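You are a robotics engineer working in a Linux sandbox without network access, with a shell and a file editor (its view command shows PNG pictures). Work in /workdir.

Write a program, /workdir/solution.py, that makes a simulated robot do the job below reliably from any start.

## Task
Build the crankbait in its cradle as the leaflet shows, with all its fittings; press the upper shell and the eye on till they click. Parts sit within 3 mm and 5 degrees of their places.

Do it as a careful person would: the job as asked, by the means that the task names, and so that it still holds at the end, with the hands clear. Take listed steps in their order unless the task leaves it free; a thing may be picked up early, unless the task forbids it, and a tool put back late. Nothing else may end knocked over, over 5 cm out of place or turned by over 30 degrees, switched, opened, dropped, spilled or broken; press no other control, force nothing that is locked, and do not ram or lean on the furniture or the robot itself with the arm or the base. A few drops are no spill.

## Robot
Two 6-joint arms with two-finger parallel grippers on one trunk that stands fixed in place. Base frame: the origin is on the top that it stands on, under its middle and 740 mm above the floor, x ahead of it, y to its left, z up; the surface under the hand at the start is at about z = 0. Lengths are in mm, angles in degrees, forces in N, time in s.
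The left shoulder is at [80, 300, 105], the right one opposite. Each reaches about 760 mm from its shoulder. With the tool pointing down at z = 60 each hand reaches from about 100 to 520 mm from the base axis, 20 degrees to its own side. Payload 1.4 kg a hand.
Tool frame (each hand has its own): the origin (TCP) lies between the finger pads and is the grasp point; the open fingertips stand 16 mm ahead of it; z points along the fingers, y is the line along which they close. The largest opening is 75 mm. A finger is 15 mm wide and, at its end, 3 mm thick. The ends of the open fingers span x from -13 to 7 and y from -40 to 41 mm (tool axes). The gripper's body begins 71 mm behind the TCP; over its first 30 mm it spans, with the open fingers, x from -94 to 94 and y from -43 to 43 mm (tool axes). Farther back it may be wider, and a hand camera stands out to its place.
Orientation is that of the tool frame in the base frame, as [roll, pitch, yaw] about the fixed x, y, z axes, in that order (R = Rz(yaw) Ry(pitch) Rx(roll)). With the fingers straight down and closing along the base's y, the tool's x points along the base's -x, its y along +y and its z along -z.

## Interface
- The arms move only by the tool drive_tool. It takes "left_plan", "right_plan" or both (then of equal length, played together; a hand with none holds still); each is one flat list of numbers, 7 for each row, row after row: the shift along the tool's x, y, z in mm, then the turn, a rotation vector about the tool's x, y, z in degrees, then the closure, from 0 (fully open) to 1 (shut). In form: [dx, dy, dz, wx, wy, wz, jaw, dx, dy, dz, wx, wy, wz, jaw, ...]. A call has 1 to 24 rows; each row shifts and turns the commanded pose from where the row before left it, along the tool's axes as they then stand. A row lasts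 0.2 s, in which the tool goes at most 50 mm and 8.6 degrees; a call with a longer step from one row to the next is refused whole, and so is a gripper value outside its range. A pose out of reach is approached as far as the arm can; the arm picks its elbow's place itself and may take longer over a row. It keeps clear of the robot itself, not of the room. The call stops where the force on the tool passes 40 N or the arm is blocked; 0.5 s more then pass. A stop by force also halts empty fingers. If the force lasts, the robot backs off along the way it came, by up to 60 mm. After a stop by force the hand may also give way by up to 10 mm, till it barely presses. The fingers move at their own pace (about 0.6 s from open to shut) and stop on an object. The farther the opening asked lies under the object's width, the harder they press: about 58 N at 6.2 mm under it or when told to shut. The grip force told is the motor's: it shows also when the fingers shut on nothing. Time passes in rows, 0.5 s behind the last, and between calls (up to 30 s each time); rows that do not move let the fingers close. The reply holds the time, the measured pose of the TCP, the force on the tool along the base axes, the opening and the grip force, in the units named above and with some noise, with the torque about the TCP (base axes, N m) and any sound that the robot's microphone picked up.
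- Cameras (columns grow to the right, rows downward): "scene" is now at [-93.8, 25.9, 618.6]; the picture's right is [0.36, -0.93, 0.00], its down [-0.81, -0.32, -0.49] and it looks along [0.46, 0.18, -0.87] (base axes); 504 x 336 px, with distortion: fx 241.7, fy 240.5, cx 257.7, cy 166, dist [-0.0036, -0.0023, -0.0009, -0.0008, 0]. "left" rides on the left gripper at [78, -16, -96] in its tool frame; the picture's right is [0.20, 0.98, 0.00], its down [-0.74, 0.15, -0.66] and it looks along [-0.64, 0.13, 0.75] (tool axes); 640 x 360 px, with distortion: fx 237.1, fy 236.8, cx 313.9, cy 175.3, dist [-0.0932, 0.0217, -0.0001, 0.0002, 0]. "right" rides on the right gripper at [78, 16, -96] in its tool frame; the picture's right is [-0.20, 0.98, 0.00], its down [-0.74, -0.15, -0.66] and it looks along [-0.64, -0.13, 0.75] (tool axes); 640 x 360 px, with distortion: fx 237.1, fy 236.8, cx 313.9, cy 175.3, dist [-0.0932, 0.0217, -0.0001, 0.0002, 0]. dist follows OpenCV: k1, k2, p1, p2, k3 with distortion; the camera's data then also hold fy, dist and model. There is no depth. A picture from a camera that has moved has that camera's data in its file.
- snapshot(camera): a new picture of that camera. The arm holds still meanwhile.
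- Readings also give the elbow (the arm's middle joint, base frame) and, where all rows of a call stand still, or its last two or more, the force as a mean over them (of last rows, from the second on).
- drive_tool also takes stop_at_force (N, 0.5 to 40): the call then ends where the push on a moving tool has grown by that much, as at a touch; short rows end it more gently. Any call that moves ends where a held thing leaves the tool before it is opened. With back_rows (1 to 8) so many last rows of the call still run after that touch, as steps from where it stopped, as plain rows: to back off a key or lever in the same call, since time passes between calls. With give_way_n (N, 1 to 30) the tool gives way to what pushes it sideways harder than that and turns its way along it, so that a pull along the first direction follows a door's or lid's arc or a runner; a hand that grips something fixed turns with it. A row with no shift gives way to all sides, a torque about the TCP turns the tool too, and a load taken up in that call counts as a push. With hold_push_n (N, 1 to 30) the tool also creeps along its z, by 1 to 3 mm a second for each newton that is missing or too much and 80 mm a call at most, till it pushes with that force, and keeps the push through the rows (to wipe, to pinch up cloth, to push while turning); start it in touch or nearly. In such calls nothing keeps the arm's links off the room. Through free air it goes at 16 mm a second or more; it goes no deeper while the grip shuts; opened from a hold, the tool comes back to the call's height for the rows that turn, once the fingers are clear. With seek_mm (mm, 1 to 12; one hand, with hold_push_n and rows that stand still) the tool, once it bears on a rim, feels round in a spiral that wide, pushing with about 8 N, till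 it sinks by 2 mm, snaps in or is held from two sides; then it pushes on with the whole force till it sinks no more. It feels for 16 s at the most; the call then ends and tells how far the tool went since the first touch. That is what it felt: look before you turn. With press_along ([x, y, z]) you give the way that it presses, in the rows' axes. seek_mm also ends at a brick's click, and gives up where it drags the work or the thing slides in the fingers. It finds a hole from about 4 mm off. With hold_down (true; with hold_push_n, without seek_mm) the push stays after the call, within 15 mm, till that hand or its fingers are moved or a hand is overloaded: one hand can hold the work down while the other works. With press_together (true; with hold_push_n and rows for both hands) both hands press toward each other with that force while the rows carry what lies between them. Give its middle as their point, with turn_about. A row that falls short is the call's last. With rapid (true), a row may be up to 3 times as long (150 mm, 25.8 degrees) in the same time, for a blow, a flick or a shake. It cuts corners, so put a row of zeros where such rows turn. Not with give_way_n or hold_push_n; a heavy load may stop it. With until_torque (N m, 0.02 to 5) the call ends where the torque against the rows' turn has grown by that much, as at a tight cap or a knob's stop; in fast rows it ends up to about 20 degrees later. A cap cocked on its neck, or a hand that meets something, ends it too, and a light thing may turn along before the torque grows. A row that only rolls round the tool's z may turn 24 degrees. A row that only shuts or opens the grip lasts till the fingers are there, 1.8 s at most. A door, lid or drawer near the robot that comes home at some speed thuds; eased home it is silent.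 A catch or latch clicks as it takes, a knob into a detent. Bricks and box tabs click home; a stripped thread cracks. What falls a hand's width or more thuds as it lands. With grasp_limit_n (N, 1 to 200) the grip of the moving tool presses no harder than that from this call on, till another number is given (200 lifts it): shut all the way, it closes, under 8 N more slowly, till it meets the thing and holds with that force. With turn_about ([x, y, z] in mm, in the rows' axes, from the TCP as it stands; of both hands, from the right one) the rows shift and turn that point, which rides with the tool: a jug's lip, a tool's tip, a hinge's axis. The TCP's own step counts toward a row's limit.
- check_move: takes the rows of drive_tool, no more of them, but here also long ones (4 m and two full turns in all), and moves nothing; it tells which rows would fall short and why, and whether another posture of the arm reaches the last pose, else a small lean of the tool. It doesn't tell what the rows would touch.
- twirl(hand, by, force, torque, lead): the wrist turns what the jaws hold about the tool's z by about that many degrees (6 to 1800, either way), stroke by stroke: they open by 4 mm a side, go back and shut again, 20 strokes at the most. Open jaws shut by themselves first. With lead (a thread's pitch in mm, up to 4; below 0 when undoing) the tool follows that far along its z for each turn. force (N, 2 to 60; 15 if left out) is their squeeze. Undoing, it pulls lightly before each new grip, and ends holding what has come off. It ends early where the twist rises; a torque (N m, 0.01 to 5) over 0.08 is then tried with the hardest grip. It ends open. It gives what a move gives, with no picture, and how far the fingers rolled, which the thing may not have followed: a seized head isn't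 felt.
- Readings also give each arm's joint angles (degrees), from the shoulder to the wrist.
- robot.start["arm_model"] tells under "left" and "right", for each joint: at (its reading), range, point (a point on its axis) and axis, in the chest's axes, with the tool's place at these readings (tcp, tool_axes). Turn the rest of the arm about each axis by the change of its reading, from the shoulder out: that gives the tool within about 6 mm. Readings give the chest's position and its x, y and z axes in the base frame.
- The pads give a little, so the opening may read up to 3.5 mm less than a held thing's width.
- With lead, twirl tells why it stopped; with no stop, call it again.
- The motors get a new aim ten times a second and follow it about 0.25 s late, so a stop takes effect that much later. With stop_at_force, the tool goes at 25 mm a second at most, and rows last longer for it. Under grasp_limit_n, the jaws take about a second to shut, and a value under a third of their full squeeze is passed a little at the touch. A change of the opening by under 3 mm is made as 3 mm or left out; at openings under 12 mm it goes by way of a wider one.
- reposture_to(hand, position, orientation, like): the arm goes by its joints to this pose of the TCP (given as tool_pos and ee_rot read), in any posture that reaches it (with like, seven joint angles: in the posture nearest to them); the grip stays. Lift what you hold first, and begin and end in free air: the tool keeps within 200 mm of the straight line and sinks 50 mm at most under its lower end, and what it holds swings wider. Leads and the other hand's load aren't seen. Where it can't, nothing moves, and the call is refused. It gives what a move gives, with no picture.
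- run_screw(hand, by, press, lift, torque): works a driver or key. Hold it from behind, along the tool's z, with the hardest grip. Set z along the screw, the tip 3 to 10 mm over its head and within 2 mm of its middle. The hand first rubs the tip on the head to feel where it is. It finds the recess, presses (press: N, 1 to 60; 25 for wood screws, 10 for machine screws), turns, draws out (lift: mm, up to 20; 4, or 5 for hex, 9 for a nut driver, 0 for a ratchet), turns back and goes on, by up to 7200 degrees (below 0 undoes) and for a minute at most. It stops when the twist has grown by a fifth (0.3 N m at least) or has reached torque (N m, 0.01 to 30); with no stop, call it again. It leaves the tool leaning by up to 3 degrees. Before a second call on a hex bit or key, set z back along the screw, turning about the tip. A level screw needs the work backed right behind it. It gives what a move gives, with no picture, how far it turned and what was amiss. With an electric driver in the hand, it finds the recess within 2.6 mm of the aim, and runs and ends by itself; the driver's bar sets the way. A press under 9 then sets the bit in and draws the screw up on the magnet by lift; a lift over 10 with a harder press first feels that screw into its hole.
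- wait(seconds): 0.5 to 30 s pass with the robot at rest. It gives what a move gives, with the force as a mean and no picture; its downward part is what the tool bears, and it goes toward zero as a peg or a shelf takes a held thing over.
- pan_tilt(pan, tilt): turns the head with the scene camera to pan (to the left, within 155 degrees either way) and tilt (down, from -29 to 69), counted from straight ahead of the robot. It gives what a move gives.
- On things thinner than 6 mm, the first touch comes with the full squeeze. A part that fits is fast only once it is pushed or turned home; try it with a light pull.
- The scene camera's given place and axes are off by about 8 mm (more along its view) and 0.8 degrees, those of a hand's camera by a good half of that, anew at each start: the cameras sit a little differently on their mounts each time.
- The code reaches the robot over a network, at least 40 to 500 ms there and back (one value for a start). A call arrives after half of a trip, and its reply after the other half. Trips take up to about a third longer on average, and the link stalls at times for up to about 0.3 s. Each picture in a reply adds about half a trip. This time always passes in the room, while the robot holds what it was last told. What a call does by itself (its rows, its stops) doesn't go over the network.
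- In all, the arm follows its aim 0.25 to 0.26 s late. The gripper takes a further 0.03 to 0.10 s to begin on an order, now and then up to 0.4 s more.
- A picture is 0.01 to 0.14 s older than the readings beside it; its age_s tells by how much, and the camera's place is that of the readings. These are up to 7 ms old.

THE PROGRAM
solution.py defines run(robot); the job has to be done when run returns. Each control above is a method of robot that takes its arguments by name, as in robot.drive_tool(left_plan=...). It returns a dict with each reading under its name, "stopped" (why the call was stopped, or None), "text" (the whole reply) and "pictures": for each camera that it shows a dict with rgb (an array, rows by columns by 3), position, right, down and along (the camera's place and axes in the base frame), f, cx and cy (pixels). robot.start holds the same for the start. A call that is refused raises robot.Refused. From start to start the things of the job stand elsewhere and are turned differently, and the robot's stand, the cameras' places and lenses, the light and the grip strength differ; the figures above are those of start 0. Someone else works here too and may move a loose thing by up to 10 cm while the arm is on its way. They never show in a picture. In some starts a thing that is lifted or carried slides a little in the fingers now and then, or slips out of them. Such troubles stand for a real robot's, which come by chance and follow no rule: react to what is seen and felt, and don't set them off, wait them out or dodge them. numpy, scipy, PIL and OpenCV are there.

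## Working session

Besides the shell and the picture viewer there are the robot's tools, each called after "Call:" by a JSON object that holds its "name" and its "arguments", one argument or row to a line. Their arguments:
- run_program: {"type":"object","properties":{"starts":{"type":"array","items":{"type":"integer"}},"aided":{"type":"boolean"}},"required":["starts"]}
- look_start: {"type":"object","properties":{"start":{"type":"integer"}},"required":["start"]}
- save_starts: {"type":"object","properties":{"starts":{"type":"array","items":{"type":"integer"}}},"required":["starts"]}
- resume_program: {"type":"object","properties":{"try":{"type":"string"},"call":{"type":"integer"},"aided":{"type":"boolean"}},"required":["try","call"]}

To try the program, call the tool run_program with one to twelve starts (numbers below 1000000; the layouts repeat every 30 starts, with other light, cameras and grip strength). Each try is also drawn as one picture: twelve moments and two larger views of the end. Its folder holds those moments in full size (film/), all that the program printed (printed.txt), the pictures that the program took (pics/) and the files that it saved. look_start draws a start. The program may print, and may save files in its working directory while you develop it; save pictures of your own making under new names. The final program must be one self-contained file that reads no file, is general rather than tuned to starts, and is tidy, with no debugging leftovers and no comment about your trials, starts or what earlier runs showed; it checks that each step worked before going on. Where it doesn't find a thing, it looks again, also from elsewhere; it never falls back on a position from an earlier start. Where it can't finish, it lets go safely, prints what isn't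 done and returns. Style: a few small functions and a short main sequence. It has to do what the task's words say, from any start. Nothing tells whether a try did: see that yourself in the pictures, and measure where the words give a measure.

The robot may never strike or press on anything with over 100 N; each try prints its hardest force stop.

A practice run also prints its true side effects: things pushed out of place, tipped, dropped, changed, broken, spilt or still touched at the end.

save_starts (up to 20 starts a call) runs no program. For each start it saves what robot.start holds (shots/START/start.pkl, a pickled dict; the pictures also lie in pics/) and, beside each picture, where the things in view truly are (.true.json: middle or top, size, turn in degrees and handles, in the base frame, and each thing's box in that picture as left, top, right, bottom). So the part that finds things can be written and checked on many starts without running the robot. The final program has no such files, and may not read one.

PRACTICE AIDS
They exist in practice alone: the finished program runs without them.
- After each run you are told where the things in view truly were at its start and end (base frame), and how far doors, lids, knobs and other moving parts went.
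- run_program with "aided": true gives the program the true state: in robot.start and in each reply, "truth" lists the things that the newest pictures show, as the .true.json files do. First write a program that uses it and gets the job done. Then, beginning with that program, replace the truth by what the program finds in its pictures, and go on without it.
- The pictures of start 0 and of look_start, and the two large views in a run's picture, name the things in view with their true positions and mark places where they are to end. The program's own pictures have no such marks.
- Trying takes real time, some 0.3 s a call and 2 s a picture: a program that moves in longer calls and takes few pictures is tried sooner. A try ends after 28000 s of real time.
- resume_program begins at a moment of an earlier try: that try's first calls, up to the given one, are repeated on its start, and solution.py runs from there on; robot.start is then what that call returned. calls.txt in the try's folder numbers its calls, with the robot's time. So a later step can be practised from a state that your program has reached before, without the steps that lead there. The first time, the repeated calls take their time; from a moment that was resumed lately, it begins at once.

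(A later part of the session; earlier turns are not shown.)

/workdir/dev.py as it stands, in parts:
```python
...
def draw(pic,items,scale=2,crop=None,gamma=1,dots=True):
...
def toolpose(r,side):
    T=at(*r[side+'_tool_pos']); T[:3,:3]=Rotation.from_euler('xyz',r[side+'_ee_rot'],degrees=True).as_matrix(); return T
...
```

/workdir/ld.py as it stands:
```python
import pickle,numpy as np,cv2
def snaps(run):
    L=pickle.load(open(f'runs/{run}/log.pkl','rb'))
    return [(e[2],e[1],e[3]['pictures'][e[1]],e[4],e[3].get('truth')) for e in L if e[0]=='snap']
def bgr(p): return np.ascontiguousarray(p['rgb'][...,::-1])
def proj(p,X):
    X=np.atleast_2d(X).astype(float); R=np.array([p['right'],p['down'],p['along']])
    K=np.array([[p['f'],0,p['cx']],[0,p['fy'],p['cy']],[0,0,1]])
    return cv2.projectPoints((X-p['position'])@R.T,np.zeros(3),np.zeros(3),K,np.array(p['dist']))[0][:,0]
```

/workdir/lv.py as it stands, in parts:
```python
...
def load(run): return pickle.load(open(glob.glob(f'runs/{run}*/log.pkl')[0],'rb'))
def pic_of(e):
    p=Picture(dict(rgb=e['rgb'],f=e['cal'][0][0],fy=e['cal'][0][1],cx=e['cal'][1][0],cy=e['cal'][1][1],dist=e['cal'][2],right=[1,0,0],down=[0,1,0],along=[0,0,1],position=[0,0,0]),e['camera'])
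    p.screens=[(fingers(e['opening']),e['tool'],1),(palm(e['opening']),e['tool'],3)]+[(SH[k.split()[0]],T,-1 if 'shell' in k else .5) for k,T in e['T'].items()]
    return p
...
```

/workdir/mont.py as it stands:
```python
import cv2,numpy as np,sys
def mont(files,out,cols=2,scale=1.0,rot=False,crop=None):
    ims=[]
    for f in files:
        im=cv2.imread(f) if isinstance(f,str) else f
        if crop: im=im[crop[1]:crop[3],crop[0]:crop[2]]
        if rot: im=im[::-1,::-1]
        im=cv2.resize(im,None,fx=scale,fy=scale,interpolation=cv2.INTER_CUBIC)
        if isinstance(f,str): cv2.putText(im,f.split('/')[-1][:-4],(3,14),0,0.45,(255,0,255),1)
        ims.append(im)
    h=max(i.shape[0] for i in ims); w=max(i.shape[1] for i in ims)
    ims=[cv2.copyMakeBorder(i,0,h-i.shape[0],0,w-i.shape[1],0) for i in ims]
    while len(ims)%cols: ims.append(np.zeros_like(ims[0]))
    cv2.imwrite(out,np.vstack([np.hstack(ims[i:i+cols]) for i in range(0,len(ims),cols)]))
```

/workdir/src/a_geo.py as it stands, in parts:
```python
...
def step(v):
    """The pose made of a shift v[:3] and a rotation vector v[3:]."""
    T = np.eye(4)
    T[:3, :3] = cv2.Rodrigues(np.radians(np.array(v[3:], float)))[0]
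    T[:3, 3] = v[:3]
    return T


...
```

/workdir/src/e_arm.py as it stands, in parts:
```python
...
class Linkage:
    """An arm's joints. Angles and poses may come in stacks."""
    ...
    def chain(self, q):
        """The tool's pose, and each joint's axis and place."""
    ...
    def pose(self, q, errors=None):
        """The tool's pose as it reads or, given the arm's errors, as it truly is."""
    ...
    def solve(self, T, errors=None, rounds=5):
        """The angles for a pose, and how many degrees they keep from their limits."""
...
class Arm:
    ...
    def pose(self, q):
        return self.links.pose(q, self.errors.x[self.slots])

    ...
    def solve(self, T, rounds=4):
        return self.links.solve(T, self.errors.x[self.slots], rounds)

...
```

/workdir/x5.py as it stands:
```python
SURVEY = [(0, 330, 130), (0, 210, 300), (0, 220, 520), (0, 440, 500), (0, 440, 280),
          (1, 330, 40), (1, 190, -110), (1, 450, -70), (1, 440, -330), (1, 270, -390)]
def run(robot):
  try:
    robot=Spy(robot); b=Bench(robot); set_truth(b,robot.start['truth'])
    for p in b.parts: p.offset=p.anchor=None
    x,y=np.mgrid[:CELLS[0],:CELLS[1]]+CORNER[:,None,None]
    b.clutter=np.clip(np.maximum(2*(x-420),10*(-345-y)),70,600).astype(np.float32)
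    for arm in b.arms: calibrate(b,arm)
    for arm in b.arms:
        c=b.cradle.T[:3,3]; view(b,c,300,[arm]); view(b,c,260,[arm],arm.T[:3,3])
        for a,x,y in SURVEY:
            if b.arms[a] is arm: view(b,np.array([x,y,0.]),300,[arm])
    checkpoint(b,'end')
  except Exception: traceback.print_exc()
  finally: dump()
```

Call:
{"name": "run_program", "arguments": {
  "starts": [0,1,2,3,5,6,8,11,14,17,21,28],
  "aided": true
}}

```text
start 0: the program ran to its end; ended at 79 s after 45 calls; force stops 0; side effects: none; picture: runs/015_start0/film.png
truly, at the start (base frame, mm): lure cradle middle [301.0, 139.0, 11.0], turned -46.0 degrees; lower lure shell middle [231.0, 495.0, 19.0], turned 2.0 degrees; ballast weight middle [384.0, -183.0, 22.0], turned 37.0 degrees; rattle capsule middle [368.0, -96.0, 22.0], turned -30.0 degrees; hook hanger middle [303.0, -32.0, 23.0], turned -91.0 degrees; ballast weight middle [474.0, 10.0, 7.0], turned 156.0 degrees; rattle capsule middle [345.0, -185.0, 22.0], turned -15.0 degrees; hook hanger middle [302.0, -81.0, 23.0], turned -91.0 degrees; diving lip middle [371.0, -48.0, 26.0], turned -91.0 degrees; tail fin middle [303.0, -148.0, 23.0], turned -91.0 degrees; upper lure shell middle [409.0, 503.0, 23.0], turned 58.0 degrees; lure eye middle [373.0, -144.0, 22.0], turned -91.0 degrees; lure shell board middle [348.0, 464.0, 9.0], turned -98.0 degrees; lure fittings board middle [364.0, -99.0, 11.0], turned -91.0 degrees; leaflet middle [595.0, 114.0, 133.0], turned -88.0 degrees; blue t-shirt middle [354.0, 687.0, 30.0], its own corners (two of the hem, then the upper outer ends) [[388.0, 800.0, 3.0], [296.0, 692.0, 2.0], [311.0, 678.0, 14.0], [429.0, 726.0, 1.0]], the middle of its top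 edge [325.0, 624.0, 5.0], 19% lying open
truly, at the end (base frame, mm): lure cradle middle [301.0, 139.0, 11.0], turned -46.0 degrees; lower lure shell middle [231.0, 495.0, 19.0], turned 2.0 degrees; ballast weight middle [384.0, -183.0, 22.0], turned 37.0 degrees; rattle capsule middle [368.0, -96.0, 22.0], turned -30.0 degrees; hook hanger middle [303.0, -32.0, 23.0], turned -91.0 degrees; ballast weight middle [474.0, 10.0, 7.0], turned 156.0 degrees; rattle capsule middle [345.0, -185.0, 22.0], turned -15.0 degrees; hook hanger middle [302.0, -81.0, 23.0], turned -91.0 degrees; diving lip middle [371.0, -48.0, 26.0], turned -91.0 degrees; tail fin middle [303.0, -148.0, 23.0], turned -91.0 degrees; upper lure shell middle [409.0, 503.0, 23.0], turned 58.0 degrees; lure fittings board middle [364.0, -99.0, 11.0], turned -91.0 degrees; lure shell board middle [348.0, 464.0, 9.0], turned -98.0 degrees
checkpoint 45 end t=79

start 1: the program ran to its end; ended at 69 s after 44 calls; force stops 0; side effects: none; picture: runs/015_start1/film.png
truly, at the start (base frame, mm): lure cradle middle [360.0, -94.0, 11.0], turned -21.0 degrees; lower lure shell middle [162.0, 161.0, 19.0], turned -152.0 degrees; ballast weight middle [360.0, -420.0, 10.0], turned 92.0 degrees; rattle capsule middle [455.0, -332.0, 22.0], turned -152.0 degrees; hook hanger middle [294.0, -224.0, 23.0], turned -90.0 degrees; ballast weight middle [404.0, -393.0, 10.0], turned -161.0 degrees; rattle capsule middle [387.0, -288.0, 22.0], turned -112.0 degrees; hook hanger middle [294.0, -274.0, 23.0], turned -90.0 degrees; diving lip middle [362.0, -239.0, 26.0], turned -90.0 degrees; tail fin middle [296.0, -341.0, 23.0], turned -90.0 degrees; upper lure shell middle [368.0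, 320.0, 19.0], turned 146.0 degrees; lure eye middle [366.0, -335.0, 22.0], turned -90.0 degrees; lure fittings board middle [356.0, -290.0, 11.0], turned -90.0 degrees; lure shell board middle [278.0, 243.0, 9.0], turned -78.0 degrees; blue t-shirt middle [354.0, 487.0, 30.0], its own corners (two of the hem, then the upper outer ends) [[388.0, 600.0, 3.0], [296.0, 492.0, 2.0], [311.0, 478.0, 14.0], [429.0, 526.0, 1.0]], the middle of its top edge [325.0, 424.0, 5.0], 19% lying open; leaflet middle [619.0, -95.0, 133.0], turned -87.0 degrees
truly, at the end (base frame, mm): lure cradle middle [360.0, -94.0, 11.0], turned -21.0 degrees; lower lure shell middle [162.0, 161.0, 19.0], turned -152.0 degrees; ballast weight middle [360.0, -420.0, 10.0], turned 92.0 degrees; rattle capsule middle [455.0, -332.0, 22.0], turned -152.0 degrees; hook hanger middle [294.0, -224.0, 23.0], turned -90.0 degrees; ballast weight middle [404.0, -393.0, 10.0], turned -161.0 degrees; rattle capsule middle [387.0, -288.0, 22.0], turned -112.0 degrees; hook hanger middle [294.0, -274.0, 23.0], turned -90.0 degrees; diving lip middle [362.0, -239.0, 26.0], turned -90.0 degrees; tail fin middle [296.0, -341.0, 23.0], turned -90.0 degrees; upper lure shell middle [368.0, 320.0, 19.0], turned 146.0 degrees; lure eye middle [366.0, -335.0, 22.0], turned -90.0 degrees; lure fittings board middle [356.0, -290.0, 11.0], turned -90.0 degrees; lure shell board middle [278.0, 243.0, 9.0], turned -78.0 degrees; leaflet middle [619.0, -95.0, 133.0], turned -87.0 degrees; blue t-shirt middle [354.0, 487.0, 30.0], its own corners (two of the hem, then the upper outer ends) [[388.0, 600.0, 3.0], [296.0, 492.0, 2.0], [311.0, 478.0, 14.0], [429.0, 526.0, 1.0]], the middle of its top edge [325.0, 424.0, 5.0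], 19% lying open
checkpoint 44 end t=68

start 2: the program ran to its end; ended at 68 s after 43 calls; force stops 0; side effects: none; picture: runs/015_start2/film.png
truly, at the start (base frame, mm): lure cradle middle [316.0, 188.0, 11.0], turned -117.0 degrees; lower lure shell middle [424.0, 496.0, 24.0], turned 75.0 degrees; ballast weight middle [376.0, -116.0, 22.0], turned -157.0 degrees; rattle capsule middle [417.0, 14.0, 10.0], turned 39.0 degrees; hook hanger middle [259.0, -65.0, 23.0], turned -89.0 degrees; ballast weight middle [349.0, -130.0, 22.0], turned -98.0 degrees; rattle capsule middle [468.0, -188.0, 10.0], turned 28.0 degrees; hook hanger middle [260.0, -115.0, 23.0], turned -89.0 degrees; diving lip middle [328.0, -79.0, 26.0], turned -89.0 degrees; tail fin middle [264.0, -182.0, 23.0], turned -89.0 degrees; upper lure shell middle [520.0, 481.0, 15.0], turned 69.0 degrees; lure eye middle [334.0, -175.0, 22.0], turned -89.0 degrees; lure shell board middle [394.0, 448.0, 9.0], turned -103.0 degrees; lure fittings board middle [323.0, -130.0, 11.0], turned -89.0 degrees; leaflet middle [605.0, 64.0, 133.0], turned -87.0 degrees; blue t-shirt middle [354.0, 687.0, 30.0], its own corners (two of the hem, then the upper outer ends) [[388.0, 800.0, 3.0], [296.0, 692.0, 2.0], [311.0, 678.0, 14.0], [429.0, 726.0, 1.0]], the middle of its top edge [325.0, 624.0, 5.0], 19% lying open
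truly, at the end (base frame, mm): lure cradle middle [316.0, 188.0, 11.0], turned -117.0 degrees; lower lure shell middle [424.0, 496.0, 24.0], turned 75.0 degrees; ballast weight middle [376.0, -116.0, 22.0], turned -157.0 degrees; hook hanger middle [259.0, -65.0, 23.0], turned -89.0 degrees; ballast weight middle [349.0, -130.0, 22.0], turned -98.0 degrees; rattle capsule middle [468.0, -188.0, 10.0], turned 28.0 degrees; hook hanger middle [260.0, -115.0, 23.0], turned -89.0 degrees; diving lip middle [328.0, -79.0, 26.0], turned -89.0 degrees; tail fin middle [264.0, -182.0, 23.0], turned -89.0 degrees; upper lure shell middle [520.0, 481.0, 15.0], turned 69.0 degrees; lure eye middle [334.0, -175.0, 22.0], turned -89.0 degrees; lure fittings board middle [323.0, -130.0, 11.0], turned -89.0 degrees; lure shell board middle [394.0, 448.0, 9.0], turned -103.0 degrees; leaflet middle [605.0, 64.0, 133.0], turned -87.0 degrees
checkpoint 43 end t=67

start 3: the program ran to its end; ended at 73 s after 43 calls; force stops 0; side effects: none; picture: runs/015_start3/film.png
truly, at the start (base frame, mm): lure cradle middle [354.0, -40.0, 11.0], turned -4.0 degrees; lower lure shell middle [149.0, 185.0, 22.0], turned -86.0 degrees; ballast weight middle [231.0, -311.0, 10.0], turned -148.0 degrees; rattle capsule middle [450.0, -390.0, 10.0], turned 90.0 degrees; hook hanger middle [319.0, -178.0, 23.0], turned -96.0 degrees; ballast weight middle [354.0, -202.0, 22.0], turned 48.0 degrees; rattle capsule middle [441.0, -253.0, 22.0], turned -84.0 degrees; hook hanger middle [314.0, -228.0, 23.0], turned -96.0 degrees; diving lip middle [385.0, -200.0, 26.0], turned -96.0 degrees; tail fin middle [309.0, -294.0, 23.0], turned -96.0 degrees; upper lure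 shell middle [345.0, 208.0, 23.0], turned 109.0 degrees; lure eye middle [379.0, -296.0, 22.0], turned -96.0 degrees; lure fittings board middle [374.0, -250.0, 11.0], turned -96.0 degrees; lure shell board middle [264.0, 216.0, 9.0], turned -113.0 degrees; blue t-shirt middle [354.0, 487.0, 30.0], its own corners (two of the hem, then the upper outer ends) [[388.0, 600.0, 3.0], [296.0, 492.0, 2.0], [311.0, 478.0, 14.0], [429.0, 526.0, 1.0]], the middle of its top edge [325.0, 424.0, 5.0], 19% lying open; leaflet middle [614.0, -121.0, 133.0], turned -91.0 degrees
truly, at the end (base frame, mm): lure cradle middle [354.0, -40.0, 11.0], turned -4.0 degrees; lower lure shell middle [149.0, 185.0, 22.0], turned -86.0 degrees; ballast weight middle [231.0, -311.0, 10.0], turned -148.0 degrees; rattle capsule middle [450.0, -390.0, 10.0], turned 90.0 degrees; hook hanger middle [319.0, -178.0, 23.0], turned -96.0 degrees; ballast weight middle [354.0, -202.0, 22.0], turned 48.0 degrees; rattle capsule middle [441.0, -253.0, 22.0], turned -84.0 degrees; hook hanger middle [314.0, -228.0, 23.0], turned -96.0 degrees; diving lip middle [385.0, -200.0, 26.0], turned -96.0 degrees; tail fin middle [309.0, -294.0, 23.0], turned -96.0 degrees; upper lure shell middle [345.0, 208.0, 23.0], turned 109.0 degrees; lure eye middle [379.0, -296.0, 22.0], turned -96.0 degrees; lure fittings board middle [374.0, -250.0, 11.0], turned -96.0 degrees; lure shell board middle [264.0, 216.0, 9.0], turned -113.0 degrees; leaflet middle [614.0, -121.0, 133.0], turned -91.0 degrees; blue t-shirt middle [354.0, 487.0, 30.0], its own corners (two of the hem, then the upper outer ends) [[388.0, 600.0, 3.0], [296.0, 492.0, 2.0], [311.0, 478.0, 14.0], [429.0, 526.0, 1.0]], the middle of its top edge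 [325.0, 424.0, 5.0], 19% lying open
checkpoint 43 end t=72

start 5: the program ran to its end; ended at 65 s after 43 calls; force stops 0; side effects: none; picture: runs/015_start5/film.png
truly, at the start (base frame, mm): lure cradle middle [313.0, 184.0, 11.0], turned 87.0 degrees; lower lure shell middle [185.0, 517.0, 16.0], turned -107.0 degrees; ballast weight middle [310.0, 13.0, 10.0], turned -63.0 degrees; rattle capsule middle [356.0, -92.0, 22.0], turned 167.0 degrees; hook hanger middle [313.0, -44.0, 23.0], turned -93.0 degrees; ballast weight middle [471.0, 8.0, 10.0], turned -45.0 degrees; rattle capsule middle [470.0, -127.0, 22.0], turned -46.0 degrees; hook hanger middle [311.0, -94.0, 23.0], turned -93.0 degrees; diving lip middle [381.0, -63.0, 26.0], turned -93.0 degrees; tail fin middle [310.0, -161.0, 23.0], turned -93.0 degrees; upper lure shell middle [377.0, 463.0, 22.0], turned 76.0 degrees; lure eye middle [380.0, -159.0, 22.0], turned -93.0 degrees; lure fittings board middle [372.0, -114.0, 11.0], turned -93.0 degrees; lure shell board middle [288.0, 451.0, 9.0], turned -106.0 degrees; leaflet middle [606.0, 213.0, 133.0], turned -89.0 degrees; blue t-shirt middle [354.0, 687.0, 30.0], its own corners (two of the hem, then the upper outer ends) [[388.0, 800.0, 3.0], [296.0, 692.0, 2.0], [311.0, 678.0, 14.0], [429.0, 726.0, 1.0]], the middle of its top edge [325.0, 624.0, 5.0], 19% lying open
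truly, at the end (base frame, mm): lure cradle middle [313.0, 184.0, 11.0], turned 87.0 degrees; lower lure shell middle [185.0, 517.0, 16.0], turned -107.0 degrees; ballast weight middle [310.0, 13.0, 10.0], turned -63.0 degrees; rattle capsule middle [356.0, -92.0, 22.0], turned 167.0 degrees; hook hanger middle [313.0, -44.0, 23.0], turned -93.0 degrees; ballast weight middle [471.0, 8.0, 10.0], turned -45.0 degrees; rattle capsule middle [470.0, -127.0, 22.0], turned -46.0 degrees; hook hanger middle [311.0, -94.0, 23.0], turned -93.0 degrees; diving lip middle [381.0, -63.0, 26.0], turned -93.0 degrees; tail fin middle [310.0, -161.0, 23.0], turned -93.0 degrees; upper lure shell middle [377.0, 463.0, 22.0], turned 76.0 degrees; lure fittings board middle [372.0, -114.0, 11.0], turned -93.0 degrees; lure shell board middle [288.0, 451.0, 9.0], turned -106.0 degrees
checkpoint 43 end t=64

start 6: the program ran to its end; ended at 74 s after 43 calls; force stops 0; side effects: none; picture: runs/015_start6/film.png
truly, at the start (base frame, mm): lure cradle middle [317.0, -150.0, 11.0], turned 40.0 degrees; lower lure shell middle [138.0, 102.0, 10.0], turned 85.0 degrees; ballast weight middle [386.0, -399.0, 22.0], turned -68.0 degrees; rattle capsule middle [351.0, -392.0, 22.0], turned 168.0 degrees; hook hanger middle [307.0, -338.0, 23.0], turned -88.0 degrees; ballast weight middle [484.0, -468.0, 10.0], turned -74.0 degrees; hook hanger middle [309.0, -388.0, 23.0], turned -88.0 degrees; diving lip middle [376.0, -350.0, 26.0], turned -88.0 degrees; tail fin middle [314.0, -454.0, 23.0], turned -88.0 degrees; upper lure shell middle [367.0, 210.0, 19.0], turned -37.0 degrees; lure eye middle [384.0, -446.0, 22.0], turned -88.0 degrees; blue t-shirt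 middle [354.0, 387.0, 30.0], its own corners (two of the hem, then the upper outer ends) [[388.0, 500.0, 3.0], [296.0, 392.0, 2.0], [311.0, 378.0, 14.0], [429.0, 426.0, 1.0]], the middle of its top edge [325.0, 324.0, 5.0], 19% lying open; lure fittings board middle [372.0, -401.0, 11.0], turned -88.0 degrees; leaflet middle [598.0, -223.0, 133.0], turned -90.0 degrees; lure shell board middle [267.0, 154.0, 9.0], turned -89.0 degrees; striped lure body middle [443.0, 640.0, 36.0], turned -90.0 degrees
truly, at the end (base frame, mm): lure cradle middle [317.0, -150.0, 11.0], turned 40.0 degrees; lower lure shell middle [138.0, 102.0, 10.0], turned 85.0 degrees; ballast weight middle [386.0, -399.0, 22.0], turned -68.0 degrees; rattle capsule middle [351.0, -392.0, 22.0], turned 168.0 degrees; hook hanger middle [307.0, -338.0, 23.0], turned -88.0 degrees; rattle capsule middle [229.0, -402.0, 10.0], turned -72.0 degrees; hook hanger middle [309.0, -388.0, 23.0], turned -88.0 degrees; diving lip middle [376.0, -350.0, 26.0], turned -88.0 degrees; tail fin middle [314.0, -454.0, 23.0], turned -88.0 degrees; upper lure shell middle [367.0, 210.0, 19.0], turned -37.0 degrees; lure eye middle [384.0, -446.0, 22.0], turned -88.0 degrees; lure fittings board middle [372.0, -401.0, 11.0], turned -88.0 degrees; leaflet middle [598.0, -223.0, 133.0], turned -90.0 degrees; lure shell board middle [267.0, 154.0, 9.0], turned -89.0 degrees; blue t-shirt middle [354.0, 387.0, 30.0], its own corners (two of the hem, then the upper outer ends) [[388.0, 500.0, 3.0], [296.0, 392.0, 2.0], [311.0, 378.0, 14.0], [429.0, 426.0, 1.0]], the middle of its top edge [325.0, 324.0, 5.0], 19% lying open
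checkpoint 43 end t=73

start 8: the program ran to its end; ended at 80 s after 45 calls; force stops 0; side effects: none; picture: runs/015_start8/film.png
truly, at the start (base frame, mm): lure cradle middle [325.0, 256.0, 11.0], turned -179.0 degrees; lower lure shell middle [163.0, 494.0, 16.0], turned -107.0 degrees; ballast weight middle [383.0, -67.0, 22.0], turned 169.0 degrees; rattle capsule middle [466.0, -41.0, 10.0], turned -180.0 degrees; hook hanger middle [286.0, -14.0, 23.0], turned -92.0 degrees; ballast weight middle [343.0, -182.0, 10.0], turned -170.0 degrees; rattle capsule middle [230.0, -77.0, 5.0], turned -132.0 degrees; hook hanger middle [284.0, -64.0, 23.0], turned -92.0 degrees; diving lip middle [354.0, -32.0, 26.0], turned -92.0 degrees; tail fin middle [284.0, -131.0, 23.0], turned -92.0 degrees; upper lure shell middle [360.0, 422.0, 21.0], turned -65.0 degrees; lure eye middle [354.0, -128.0, 22.0], turned -92.0 degrees; lure shell board middle [280.0, 463.0, 9.0], turned -109.0 degrees; lure fittings board middle [346.0, -83.0, 11.0], turned -92.0 degrees; leaflet middle [620.0, 106.0, 133.0], turned -89.0 degrees; blue t-shirt middle [354.0, 687.0, 30.0], its own corners (two of the hem, then the upper outer ends) [[388.0, 800.0, 3.0], [296.0, 692.0, 2.0], [311.0, 678.0, 14.0], [429.0, 726.0, 1.0]], the middle of its top edge [325.0, 624.0, 5.0], 19% lying open
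truly, at the end (base frame, mm): lure cradle middle [325.0, 256.0, 11.0], turned -179.0 degrees; lower lure shell middle [163.0, 494.0, 16.0], turned -107.0 degrees; ballast weight middle [383.0, -67.0, 22.0], turned 169.0 degrees; rattle capsule middle [466.0, -41.0, 10.0], turned -180.0 degrees; hook hanger middle [286.0, -14.0, 23.0], turned -92.0 degrees; ballast weight middle [343.0, -182.0, 10.0], turned -170.0 degrees; rattle capsule middle [230.0, -77.0, 5.0], turned -132.0 degrees; hook hanger middle [284.0, -64.0, 23.0], turned -92.0 degrees; diving lip middle [354.0, -32.0, 26.0], turned -92.0 degrees; tail fin middle [284.0, -131.0, 23.0], turned -92.0 degrees; upper lure shell middle [360.0, 422.0, 21.0], turned -65.0 degrees; lure fittings board middle [346.0, -83.0, 11.0], turned -92.0 degrees; lure shell board middle [280.0, 463.0, 9.0], turned -109.0 degrees
checkpoint 45 end t=80

start 11: the program ran to its end; ended at 47 s after 29 calls; force stops 0; side effects: none; picture: runs/015_start11/film.png
truly, at the start (base frame, mm): lure cradle middle [336.0, 149.0, 11.0], turned 0.0 degrees; lower lure shell middle [270.0, 478.0, 15.0], turned 101.0 degrees; ballast weight middle [333.0, -12.0, 10.0], turned -179.0 degrees; rattle capsule middle [378.0, -71.0, 22.0], turned 156.0 degrees; hook hanger middle [288.0, -37.0, 23.0], turned -99.0 degrees; ballast weight middle [228.0, -67.0, 7.0], turned 79.0 degrees; rattle capsule middle [483.0, -97.0, 10.0], turned -139.0 degrees; hook hanger middle [280.0, -87.0, 23.0], turned -99.0 degrees; diving lip middle [353.0, -62.0, 26.0], turned -99.0 degrees; tail fin middle [273.0, -153.0, 23.0], turned -99.0 degrees; upper lure shell middle [508.0, 490.0, 17.0], turned 107.0 degrees;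 lure eye middle [343.0, -158.0, 22.0], turned -99.0 degrees; lure shell board middle [399.0, 461.0, 9.0], turned -91.0 degrees; lure fittings board middle [339.0, -112.0, 11.0], turned -99.0 degrees; leaflet middle [621.0, 170.0, 133.0], turned -92.0 degrees; blue t-shirt middle [354.0, 687.0, 30.0], its own corners (two of the hem, then the upper outer ends) [[388.0, 800.0, 3.0], [296.0, 692.0, 2.0], [311.0, 678.0, 14.0], [429.0, 726.0, 1.0]], the middle of its top edge [325.0, 624.0, 5.0], 19% lying open
truly, at the end (base frame, mm): lure cradle middle [336.0, 149.0, 11.0], turned 0.0 degrees; lower lure shell middle [270.0, 478.0, 15.0], turned 101.0 degrees; ballast weight middle [333.0, -12.0, 10.0], turned -179.0 degrees; rattle capsule middle [378.0, -71.0, 22.0], turned 156.0 degrees; hook hanger middle [288.0, -37.0, 23.0], turned -99.0 degrees; ballast weight middle [228.0, -67.0, 7.0], turned 79.0 degrees; rattle capsule middle [483.0, -97.0, 10.0], turned -139.0 degrees; hook hanger middle [280.0, -87.0, 23.0], turned -99.0 degrees; diving lip middle [353.0, -62.0, 26.0], turned -99.0 degrees; tail fin middle [273.0, -153.0, 23.0], turned -99.0 degrees; upper lure shell middle [508.0, 490.0, 17.0], turned 107.0 degrees; lure fittings board middle [339.0, -112.0, 11.0], turned -99.0 degrees; lure shell board middle [399.0, 461.0, 9.0], turned -91.0 degrees
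Traceback (most recent call last):
  File "solution.py", line 1174, in run
    c=b.cradle.T[:3,3]; view(b,c,300,[arm]); view(b,c,260,[arm],arm.T[:3,3])
                        ~~~~^^^^^^^^^^^^^^^
  File "solution.py", line 1004, in view
    travel(bench, arm, T)
    ~~~~~~^^^^^^^^^^^^^^^
  File "solution.py", line 985, in travel
    swing(bench, arm, arm.solve(T)[0])
    ~~~~~^^^^^^^^^^^^^^^^^^^^^^^^^^^^^
  File "solution.py", line 973, in swing
    raise Trouble(f'the {arm.side} arm was stopped on its way')
<run_path>.Trouble: the right arm was stopped on its way

start 14: the program ran to its end; ended at 69 s after 43 calls; force stops 0; side effects: none; picture: runs/015_start14/film.png
truly, at the start (base frame, mm): lure cradle middle [310.0, 149.0, 11.0], turned -23.0 degrees; lower lure shell middle [221.0, 475.0, 20.0], turned 9.0 degrees; ballast weight middle [182.0, -24.0, 7.0], turned -104.0 degrees; rattle capsule middle [191.0, 34.0, 5.0], turned -146.0 degrees; hook hanger middle [245.0, -17.0, 23.0], turned -95.0 degrees; ballast weight middle [340.0, -155.0, 22.0], turned -90.0 degrees; hook hanger middle [240.0, -67.0, 23.0], turned -95.0 degrees; diving lip middle [311.0, -38.0, 26.0], turned -95.0 degrees; tail fin middle [237.0, -133.0, 23.0], turned -95.0 degrees; upper lure shell middle [345.0, 394.0, 23.0], turned 67.0 degrees; lure shell board middle [331.0, 431.0, 9.0], turned -108.0 degrees; leaflet middle [573.0, 168.0, 133.0], turned -89.0 degrees; lure fittings board middle [301.0, -88.0, 11.0], turned -95.0 degrees; blue t-shirt middle [304.0, 687.0, 30.0], its own corners (two of the hem, then the upper outer ends) [[338.0, 800.0, 3.0], [246.0, 692.0, 2.0], [261.0, 678.0, 14.0], [379.0, 726.0, 1.0]], the middle of its top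 edge [275.0, 624.0, 5.0], 19% lying open
truly, at the end (base frame, mm): lure cradle middle [310.0, 149.0, 11.0], turned -23.0 degrees; lower lure shell middle [221.0, 475.0, 20.0], turned 9.0 degrees; ballast weight middle [182.0, -24.0, 7.0], turned -104.0 degrees; rattle capsule middle [191.0, 34.0, 5.0], turned -146.0 degrees; hook hanger middle [245.0, -17.0, 23.0], turned -95.0 degrees; ballast weight middle [340.0, -155.0, 22.0], turned -90.0 degrees; hook hanger middle [240.0, -67.0, 23.0], turned -95.0 degrees; diving lip middle [311.0, -38.0, 26.0], turned -95.0 degrees; tail fin middle [237.0, -133.0, 23.0], turned -95.0 degrees; upper lure shell middle [345.0, 394.0, 23.0], turned 67.0 degrees; lure eye middle [307.0, -134.0, 22.0], turned -95.0 degrees; lure fittings board middle [301.0, -88.0, 11.0], turned -95.0 degrees; lure shell board middle [331.0, 431.0, 9.0], turned -108.0 degrees
checkpoint 43 end t=69

start 17: the program ran to its end; ended at 80 s after 43 calls; force stops 0; side effects: none; picture: runs/015_start17/film.png
truly, at the start (base frame, mm): lure cradle middle [359.0, -131.0, 11.0], turned 6.0 degrees; lower lure shell middle [194.0, 42.0, 19.0], turned 42.0 degrees; ballast weight middle [479.0, -434.0, 22.0], turned 165.0 degrees; rattle capsule middle [455.0, -290.0, 10.0], turned -98.0 degrees; hook hanger middle [320.0, -373.0, 23.0], turned -92.0 degrees; ballast weight middle [419.0, -428.0, 22.0], turned -172.0 degrees; hook hanger middle [318.0, -423.0, 23.0], turned -92.0 degrees; diving lip middle [387.0, -390.0, 26.0], turned -92.0 degrees; tail fin middle [318.0, -490.0, 23.0], turned -92.0 degrees; upper lure shell middle [394.0, 127.0, 19.0], turned 112.0 degrees; lure eye middle [388.0, -486.0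, 22.0], turned -92.0 degrees; blue t-shirt middle [354.0, 387.0, 30.0], its own corners (two of the hem, then the upper outer ends) [[388.0, 500.0, 3.0], [296.0, 392.0, 2.0], [311.0, 378.0, 14.0], [429.0, 426.0, 1.0]], the middle of its top edge [325.0, 324.0, 5.0], 19% lying open; lure fittings board middle [380.0, -441.0, 11.0], turned -92.0 degrees; lure shell board middle [300.0, 135.0, 9.0], turned -79.0 degrees; leaflet middle [617.0, -136.0, 133.0], turned -92.0 degrees; striped lure body middle [443.0, 640.0, 36.0], turned -90.0 degrees
truly, at the end (base frame, mm): lure cradle middle [359.0, -131.0, 11.0], turned 6.0 degrees; lower lure shell middle [194.0, 42.0, 19.0], turned 42.0 degrees; ballast weight middle [479.0, -434.0, 22.0], turned 165.0 degrees; rattle capsule middle [455.0, -290.0, 10.0], turned -98.0 degrees; hook hanger middle [320.0, -373.0, 23.0], turned -92.0 degrees; ballast weight middle [419.0, -428.0, 22.0], turned -172.0 degrees; rattle capsule middle [239.0, -380.0, 10.0], turned 156.0 degrees; hook hanger middle [318.0, -423.0, 23.0], turned -92.0 degrees; diving lip middle [387.0, -390.0, 26.0], turned -92.0 degrees; tail fin middle [318.0, -490.0, 23.0], turned -92.0 degrees; upper lure shell middle [394.0, 127.0, 19.0], turned 112.0 degrees; lure fittings board middle [380.0, -441.0, 11.0], turned -92.0 degrees; blue t-shirt middle [354.0, 387.0, 30.0], its own corners (two of the hem, then the upper outer ends) [[388.0, 500.0, 3.0], [296.0, 392.0, 2.0], [311.0, 378.0, 14.0], [429.0, 426.0, 1.0]], the middle of its top edge [325.0, 324.0, 5.0], 19% lying open; leaflet middle [617.0, -136.0, 133.0], turned -92.0 degrees; lure shell board middle [300.0, 135.0, 9.0], turned -79.0 degrees
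checkpoint 43 end t=80

start 21: the program ran to its end; ended at 75 s after 43 calls; force stops 0; side effects: none; picture: runs/015_start21/film.png
truly, at the start (base frame, mm): lure cradle middle [315.0, 169.0, 11.0], turned -1.0 degrees; lower lure shell middle [187.0, 409.0, 17.0], turned -97.0 degrees; ballast weight middle [352.0, -189.0, 10.0], turned 147.0 degrees; rattle capsule middle [279.0, -1.0, 22.0], turned 113.0 degrees; hook hanger middle [247.0, 9.0, 23.0], turned -112.0 degrees; ballast weight middle [361.0, 18.0, 7.0], turned -20.0 degrees; rattle capsule middle [390.0, -92.0, 10.0], turned 76.0 degrees; hook hanger middle [228.0, -38.0, 23.0], turned -112.0 degrees; diving lip middle [304.0, -30.0, 26.0], turned -112.0 degrees; tail fin middle [206.0, -100.0, 23.0], turned -112.0 degrees; upper lure shell middle [371.0, 402.0, 22.0], turned 100.0 degrees; lure eye middle [273.0, -121.0, 22.0], turned -112.0 degrees; lure shell board middle [304.0, 455.0, 9.0], turned -71.0 degrees; leaflet middle [587.0, 164.0, 133.0], turned -81.0 degrees; lure fittings board middle [280.0, -76.0, 11.0], turned -112.0 degrees; blue t-shirt middle [354.0, 687.0, 30.0], its own corners (two of the hem, then the upper outer ends) [[388.0, 800.0, 3.0], [296.0, 692.0, 2.0], [311.0, 678.0, 14.0], [429.0, 726.0, 1.0]], the middle of its top edge [325.0, 624.0, 5.0], 19% lying open
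truly, at the end (base frame, mm): lure cradle middle [315.0, 169.0, 11.0], turned -1.0 degrees; lower lure shell middle [189.0, 408.0, 17.0], turned -93.0 degrees; ballast weight middle [352.0, -189.0, 10.0], turned 147.0 degrees; rattle capsule middle [279.0, -1.0, 22.0], turned 113.0 degrees; hook hanger middle [247.0, 9.0, 23.0], turned -112.0 degrees; ballast weight middle [361.0, 18.0, 7.0], turned -20.0 degrees; rattle capsule middle [390.0, -92.0, 10.0], turned 76.0 degrees; hook hanger middle [228.0, -38.0, 23.0], turned -112.0 degrees; diving lip middle [304.0, -30.0, 26.0], turned -112.0 degrees; tail fin middle [206.0, -100.0, 23.0], turned -112.0 degrees; upper lure shell middle [371.0, 402.0, 22.0], turned 100.0 degrees; lure eye middle [273.0, -121.0, 22.0], turned -112.0 degrees; lure fittings board middle [280.0, -76.0, 11.0], turned -112.0 degrees; lure shell board middle [304.0, 455.0, 9.0], turned -71.0 degrees
checkpoint 43 end t=75

start 28: the program ran to its end; ended at 71 s after 43 calls; force stops 0; side effects: none; picture: runs/015_start28/film.png
truly, at the start (base frame, mm): lure cradle middle [303.0, 110.0, 11.0], turned 155.0 degrees; lower lure shell middle [294.0, 426.0, 23.0], turned 148.0 degrees; ballast weight middle [427.0, -181.0, 7.0], turned -96.0 degrees; rattle capsule middle [256.0, -66.0, 22.0], turned 166.0 degrees; hook hanger middle [220.0, -87.0, 23.0], turned -74.0 degrees; ballast weight middle [265.0, -104.0, 22.0], turned -170.0 degrees; rattle capsule middle [485.0, -84.0, 10.0], turned 130.0 degrees; hook hanger middle [233.0, -135.0, 23.0], turned -74.0 degrees; diving lip middle [289.0, -83.0, 26.0], turned -74.0 degrees; tail fin middle [253.0, -198.0, 23.0], turned -74.0 degrees; upper lure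 shell middle [490.0, 484.0, 19.0], turned 170.0 degrees; lure shell board middle [391.0, 423.0, 9.0], turned -107.0 degrees; lure fittings board middle [297.0, -134.0, 11.0], turned -74.0 degrees; leaflet middle [626.0, 170.0, 133.0], turned -90.0 degrees; blue t-shirt middle [354.0, 687.0, 30.0], its own corners (two of the hem, then the upper outer ends) [[388.0, 800.0, 3.0], [296.0, 692.0, 2.0], [311.0, 678.0, 14.0], [429.0, 726.0, 1.0]], the middle of its top edge [325.0, 624.0, 5.0], 19% lying open
truly, at the end (base frame, mm): lure cradle middle [303.0, 110.0, 11.0], turned 155.0 degrees; lower lure shell middle [294.0, 426.0, 23.0], turned 148.0 degrees; ballast weight middle [427.0, -181.0, 7.0], turned -96.0 degrees; rattle capsule middle [256.0, -66.0, 22.0], turned 166.0 degrees; hook hanger middle [220.0, -87.0, 23.0], turned -74.0 degrees; ballast weight middle [265.0, -104.0, 22.0], turned -170.0 degrees; rattle capsule middle [485.0, -84.0, 10.0], turned 130.0 degrees; hook hanger middle [233.0, -135.0, 23.0], turned -74.0 degrees; diving lip middle [289.0, -83.0, 26.0], turned -74.0 degrees; tail fin middle [253.0, -198.0, 23.0], turned -74.0 degrees; upper lure shell middle [490.0, 484.0, 19.0], turned 170.0 degrees; lure eye middle [319.0, -174.0, 22.0], turned -74.0 degrees; lure fittings board middle [297.0, -134.0, 11.0], turned -74.0 degrees; lure shell board middle [391.0, 423.0, 9.0], turned -107.0 degrees
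checkpoint 43 end t=71
```

```bash
cd /workdir
python3 - <<'EOF'
from lv import *
L=load('015_start11')
print(L[-1]['r']['text'][-700:])
L=load('015_start21')
ims=[cv2.resize(draw(pic_of(e),[],1),(533,300),interpolation=cv2.INTER_AREA) for e in L if e['kind']=='look']
print([(e['n'],e['seen']) for e in L if e['kind']=='look'])
mont(ims[2:7]+ims[9:],'v/a.png',3)
EOF
```

```text
3, 0.0, 114.3, 77.8, 88.4, -1.0]
left_elbow: [-167.1, 290.0, 197.9]
right_tool_pos: [160.7, -278.0, 256.9]
right_ee_rot: [165.7, 50.8, 168.9]
right_contact_force: [-1.0, 0.0, -2.4]
right_moment: [-0.02, -0.01, -0.05]
right_opening: 25.1
right_grasp_force: 0.1
right_joint angles: [-13.5, -60.1, 0.0, 110.1, 79.6, 73.9, -1.6]
right_elbow: [-142.8, -251.0, 236.9]
right hand out of reach, approached as far as the arm can: row 2 (row 2: joint 4 at its end (1 is at the shoulder); short by 15.0 mm and 4.0 degrees)
right joints allow a turn about the tool's z of: [0.0, 0.0]
chest position: [-0.2, -0.2, 104.9]
chest axes: [[1.0, 0.0, 0.0], [0.0, 1.0, 0.0], [0.0, 0.0, 1.0]]
head pan, tilt: [18.3, 55.2]
[(15, ['cradle', 'board']), (17, ['cradle', 'board']), (19, ['cradle', 'board']), (21, ['cradle', 'board']), (23, []), (25, []), (27, ['cradle']), (30, ['cradle', 'board']), (32, ['cradle', 'board']), (34, ['cradle', 'board']), (36, ['board']), (39, ['cradle', 'board']), (41, []), (43, [])]
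```

View /workdir/v/a.png

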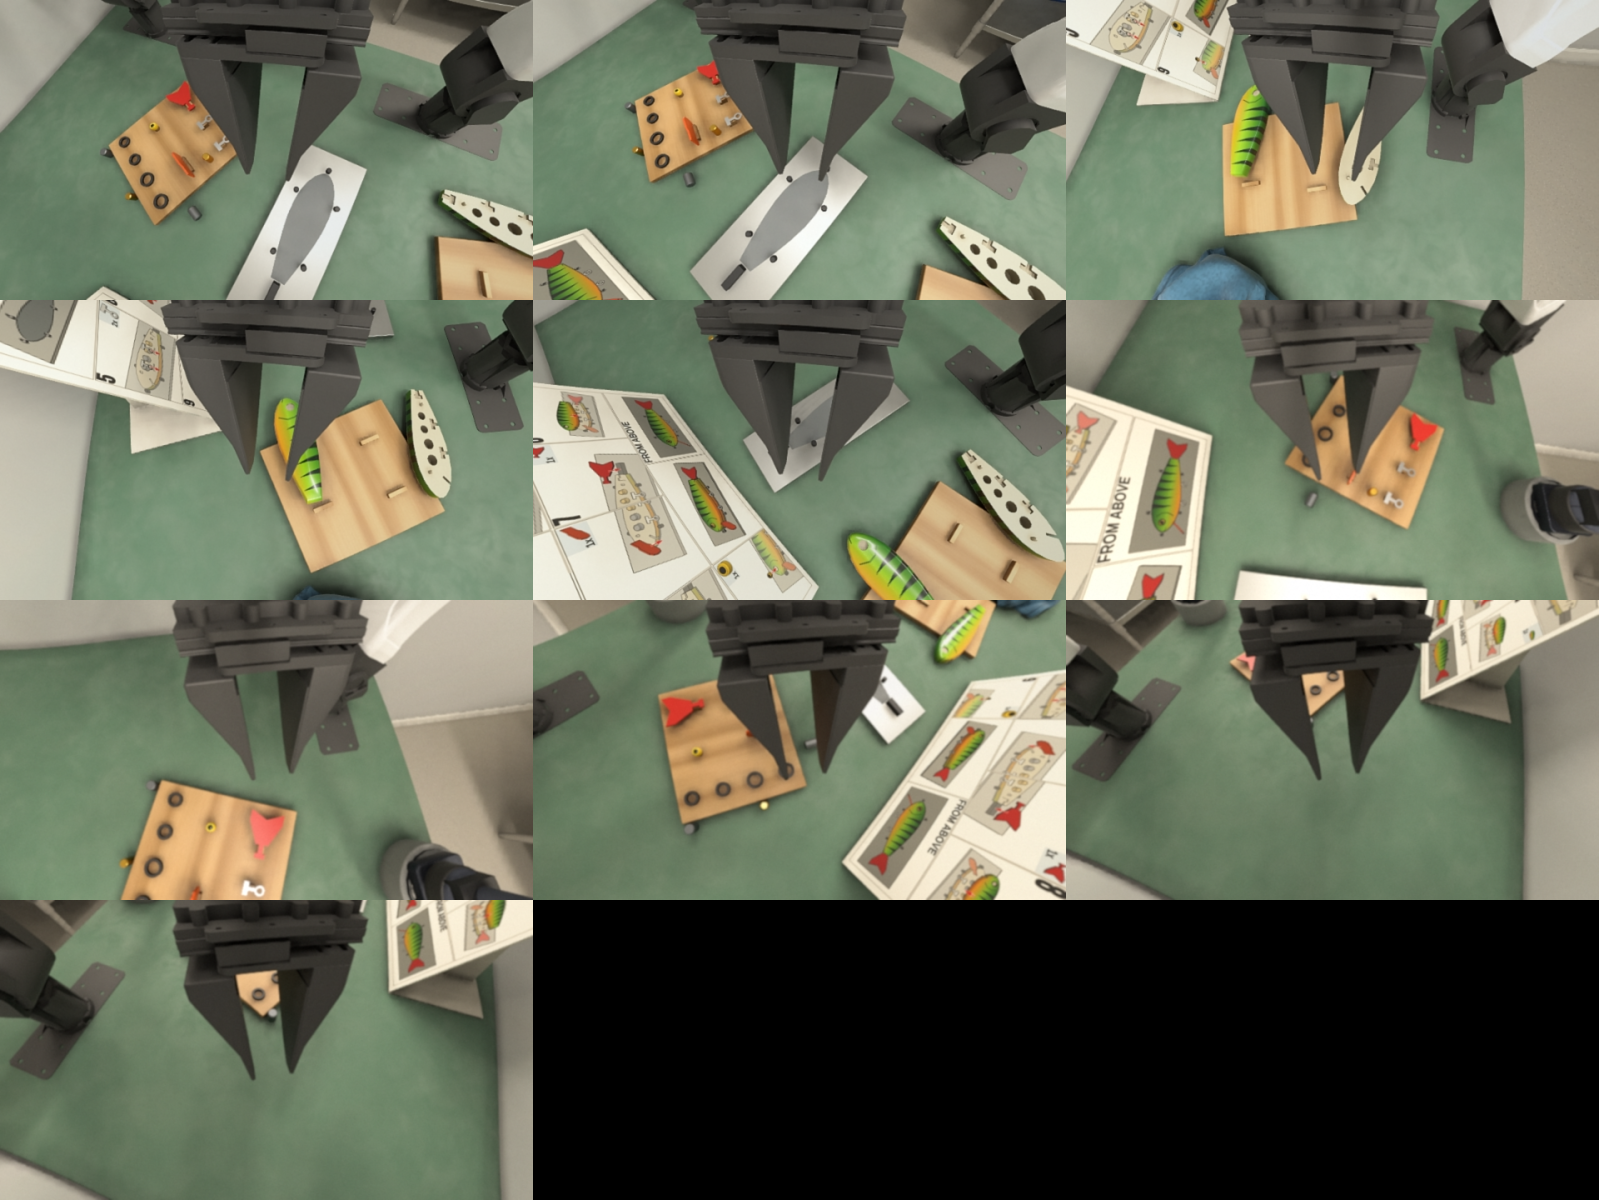

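```bash
cd /workdir && cat > t4.py <<'EOF'
from lv import *
L=load(sys.argv[1]); st=int(glob.glob(f'runs/{sys.argv[1]}*')[0].split('start')[1])%30
S=pickle.load(open(f'shots/{st}/start.pkl','rb')); side=sys.argv[2]
K=Linkage(S['arm_model'][side],S['chest position']); C=toolpose(S,side); print(K.range.T)
D=[e for e in L if e['kind']=='drive_tool' and side+'_plan' in e['kw']]
for e in D:
    for r in np.reshape(e['kw'][side+'_plan'],(-1,7)):
        C=C@step(r[:6])
        if e is D[-1] or e is D[-2] and 0: print(K.solve(C)[0].round(1),C[:3,3].round(),r[:6].round(1))
EOF
python3 t4.py 015_start11 right | head -8;  python3 t4.py 013 right | tail -16
```

```text
[[-148.  -88.    2.  -88.    2. -118.]
 [ 173.  118.  175.   88.  178.  118.]]
[-177.5  -39.6  113.7  159.6   92.  -173.5] [ 156. -285.  256.] [-19.3  15.    6.3  -3.9   3.6   5.2]
[  5.2 -55.4 107.4  77.6  86.2  13.2] [ 173. -269.  267.] [-18.   17.7   8.3  -3.3   4.    5.2]
[  7.9 -48.1 103.6  77.4  84.3  19.8] [ 192. -250.  277.] [-16.2  20.2  10.5  -2.8   4.4   5.2]
[ 10.5 -40.7  99.8  77.2  82.3  26.5] [ 211. -230.  284.] [-13.8  22.4  12.9  -2.1   4.7   5.2]
[ 13.1 -33.3  96.   77.   80.4  33.2] [ 232. -207.  289.] [-11.1  24.   15.4  -1.4   5.    5.2]
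[ 15.8 -25.9  92.1  76.8  78.5  39.9] [ 252. -183.  291.] [-8.  25.1 18.  -0.7  5.1  5.3]
[[-148.  -88.    2.  -88.    2. -118.]
 [ 173.  118.  175.   88.  178.  118.]]
[30.7 25.  81.9 73.5 80.8 82.5] [348. -48. 100.] [-10.1 -15.4 -32.5  -3.6  -0.8  -4.1]
[28.5 18.3 84.2 74.4 81.4 76.7] [342. -70. 129.] [ -9.1 -17.9 -31.4  -3.6  -1.4  -4.2]
[26.3 11.4 86.7 75.3 82.1 70.6] [333. -94. 156.] [ -7.6 -20.4 -30.3  -3.5  -1.9  -4.3]
[23.9  4.1 89.2 76.2 82.8 64.3] [ 320. -119.  181.] [ -5.5 -22.8 -29.   -3.3  -2.5  -4.5]
[21.4 -3.4 91.9 77.2 83.5 57.7] [ 303. -145.  202.] [ -2.8 -24.9 -27.5  -3.1  -3.1  -4.7]
[ 18.8 -11.4  94.7  78.2  84.3  50.8] [ 283. -171.  219.] [  0.5 -26.8 -25.8  -2.7  -3.8  -4.9]
[ 16.1 -19.7  97.6  79.2  85.1  43.5] [ 260. -196.  233.] [  4.5 -28.1 -24.   -2.1  -4.4  -5.1]
[ 13.3 -28.4 100.6  80.3  86.   36. ] [ 234. -220.  241.] [  8.8 -28.1 -21.4  -1.4  -4.9  -5.3]
[ 10.5 -37.  103.7  81.4  86.8  28.5] [ 208. -242.  245.] [ 12.6 -26.  -18.   -0.6  -5.1  -5.3]
[  7.7 -45.5 106.7  82.5  87.6  21.1] [ 182. -260.  244.] [ 15.8 -23.2 -14.8   0.3  -5.1  -5.3]
[  5.  -53.9 109.6  83.6  88.4  13.8] [ 158. -276.  238.] [ 18.3 -19.9 -11.9   1.1  -5.   -5.3]
[-177.5  -41.3  114.7  151.6   90.6 -173.3] [ 135. -290.  230.] [ 19.9 -16.3  -9.2   1.8  -4.8  -5.3]
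[179.7 -36.5 118.9 146.9  89.9 179.4] [ 115. -301.  219.] [ 20.7 -12.7  -6.8   2.5  -4.4  -5.4]
```

```bash
cd /workdir && python3 - <<'EOF'
from dev import *
S=pickle.load(open('shots/0/start.pkl','rb'))
for side in('left','right'):
  K=Linkage(S['arm_model'][side],S['chest position']); print(K.lengths,K.shoulder,K.senses,K.wrist)
  for q in([0,-70,115,78,90,0],[0,-45,115,78,90,0],[0,-45,125,78,90,0],[0,-50,130,70,90,0],[0,-50,135,60,90,0],[-20,-50,130,70,90,0],[0,-55,140,50,90,0],[0,-40,125,78,90,0]):
    T=K.pose(np.array(q,float)); print(q,'tool',T[:3,3].round(),'z',T[:3,2],'wrist',((T@K.wrist)[:3]-K.points[0]).round(),'elbow',K.chain(np.array(q,float))[2][2].round())
EOF
```

```text
(np.float64(264.08154043779734), np.float64(252.25835962362078), np.float64(74.05572254983441)) (40.900000000000006+20.00099997500125j) [-1.  1.  1.  1.  1.  1.] [ -43.99   -0.08 -166.29    1.  ]
[0, -70, 115, 78, 90, 0] tool [140. 300. 243.] z [ 0.84 -0.   -0.54] wrist [-35.  -0. 307.] elbow [-168.  300.  195.]
[0, -45, 115, 78, 90, 0] tool [193. 300. 205.] z [ 0.53 -0.   -0.85] wrist [ 82.  -0. 305.] elbow [-107.  300.  292.]
[0, -45, 125, 78, 90, 0] tool [173. 300. 154.] z [ 0.37 -0.   -0.93] wrist [ 92.  -0. 261.] elbow [-107.  300.  292.]
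[0, -50, 130, 70, 90, 0] tool [191. 300. 146.] z [ 0.5  -0.   -0.87] wrist [ 86.  -0. 248.] elbow [-122.  300.  275.]
[0, -50, 135, 60, 90, 0] tool [218. 300. 134.] z [ 0.57 -0.   -0.82] wrist [ 99.  -0. 231.] elbow [-122.  300.  275.]
[-20, -50, 130, 70, 90, 0] tool [183. 345. 146.] z [ 0.47  0.17 -0.87] wrist [ 80.  29. 248.] elbow [-111.  238.  275.]
[0, -55, 140, 50, 90, 0] tool [241. 300. 136.] z [ 0.71 -0.   -0.71] wrist [ 95.  -0. 221.] elbow [-136.  300.  256.]
[0, -40, 125, 78, 90, 0] tool [177. 300. 146.] z [ 0.29 -0.   -0.96] wrist [111.  -0. 253.] elbow [-90. 300. 307.]
(np.float64(264.0509988619623), np.float64(252.22975637303384), np.float64(74.00052642683856)) (40.900000000000006+20.00099997500125j) [ 1.  1.  1.  1. -1. -1.] [ -44.      0.02 -166.27    1.  ]
[0, -70, 115, 78, 90, 0] tool [ 140. -300.  243.] z [ 0.84 -0.   -0.54] wrist [-35.   0. 307.] elbow [-168. -300.  195.]
[0, -45, 115, 78, 90, 0] tool [ 193. -300.  205.] z [ 0.53  0.   -0.85] wrist [ 82.   0. 305.] elbow [-107. -300.  292.]
[0, -45, 125, 78, 90, 0] tool [ 173. -300.  154.] z [ 0.37  0.   -0.93] wrist [ 92.   0. 261.] elbow [-107. -300.  292.]
[0, -50, 130, 70, 90, 0] tool [ 191. -300.  146.] z [ 0.5   0.   -0.87] wrist [ 86.   0. 248.] elbow [-122. -300.  275.]
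[0, -50, 135, 60, 90, 0] tool [ 218. -300.  134.] z [ 0.57  0.   -0.82] wrist [ 99.   0. 231.] elbow [-122. -300.  275.]
[-20, -50, 130, 70, 90, 0] tool [ 183. -345.  146.] z [ 0.47 -0.17 -0.87] wrist [ 80. -29. 248.] elbow [-111. -238.  275.]
[0, -55, 140, 50, 90, 0] tool [ 241. -300.  136.] z [ 0.71 -0.   -0.71] wrist [ 95.   0. 221.] elbow [-136. -300.  256.]
[0, -40, 125, 78, 90, 0] tool [ 177. -300.  146.] z [ 0.29  0.   -0.96] wrist [111.   0. 253.] elbow [ -90. -300.  307.]
```

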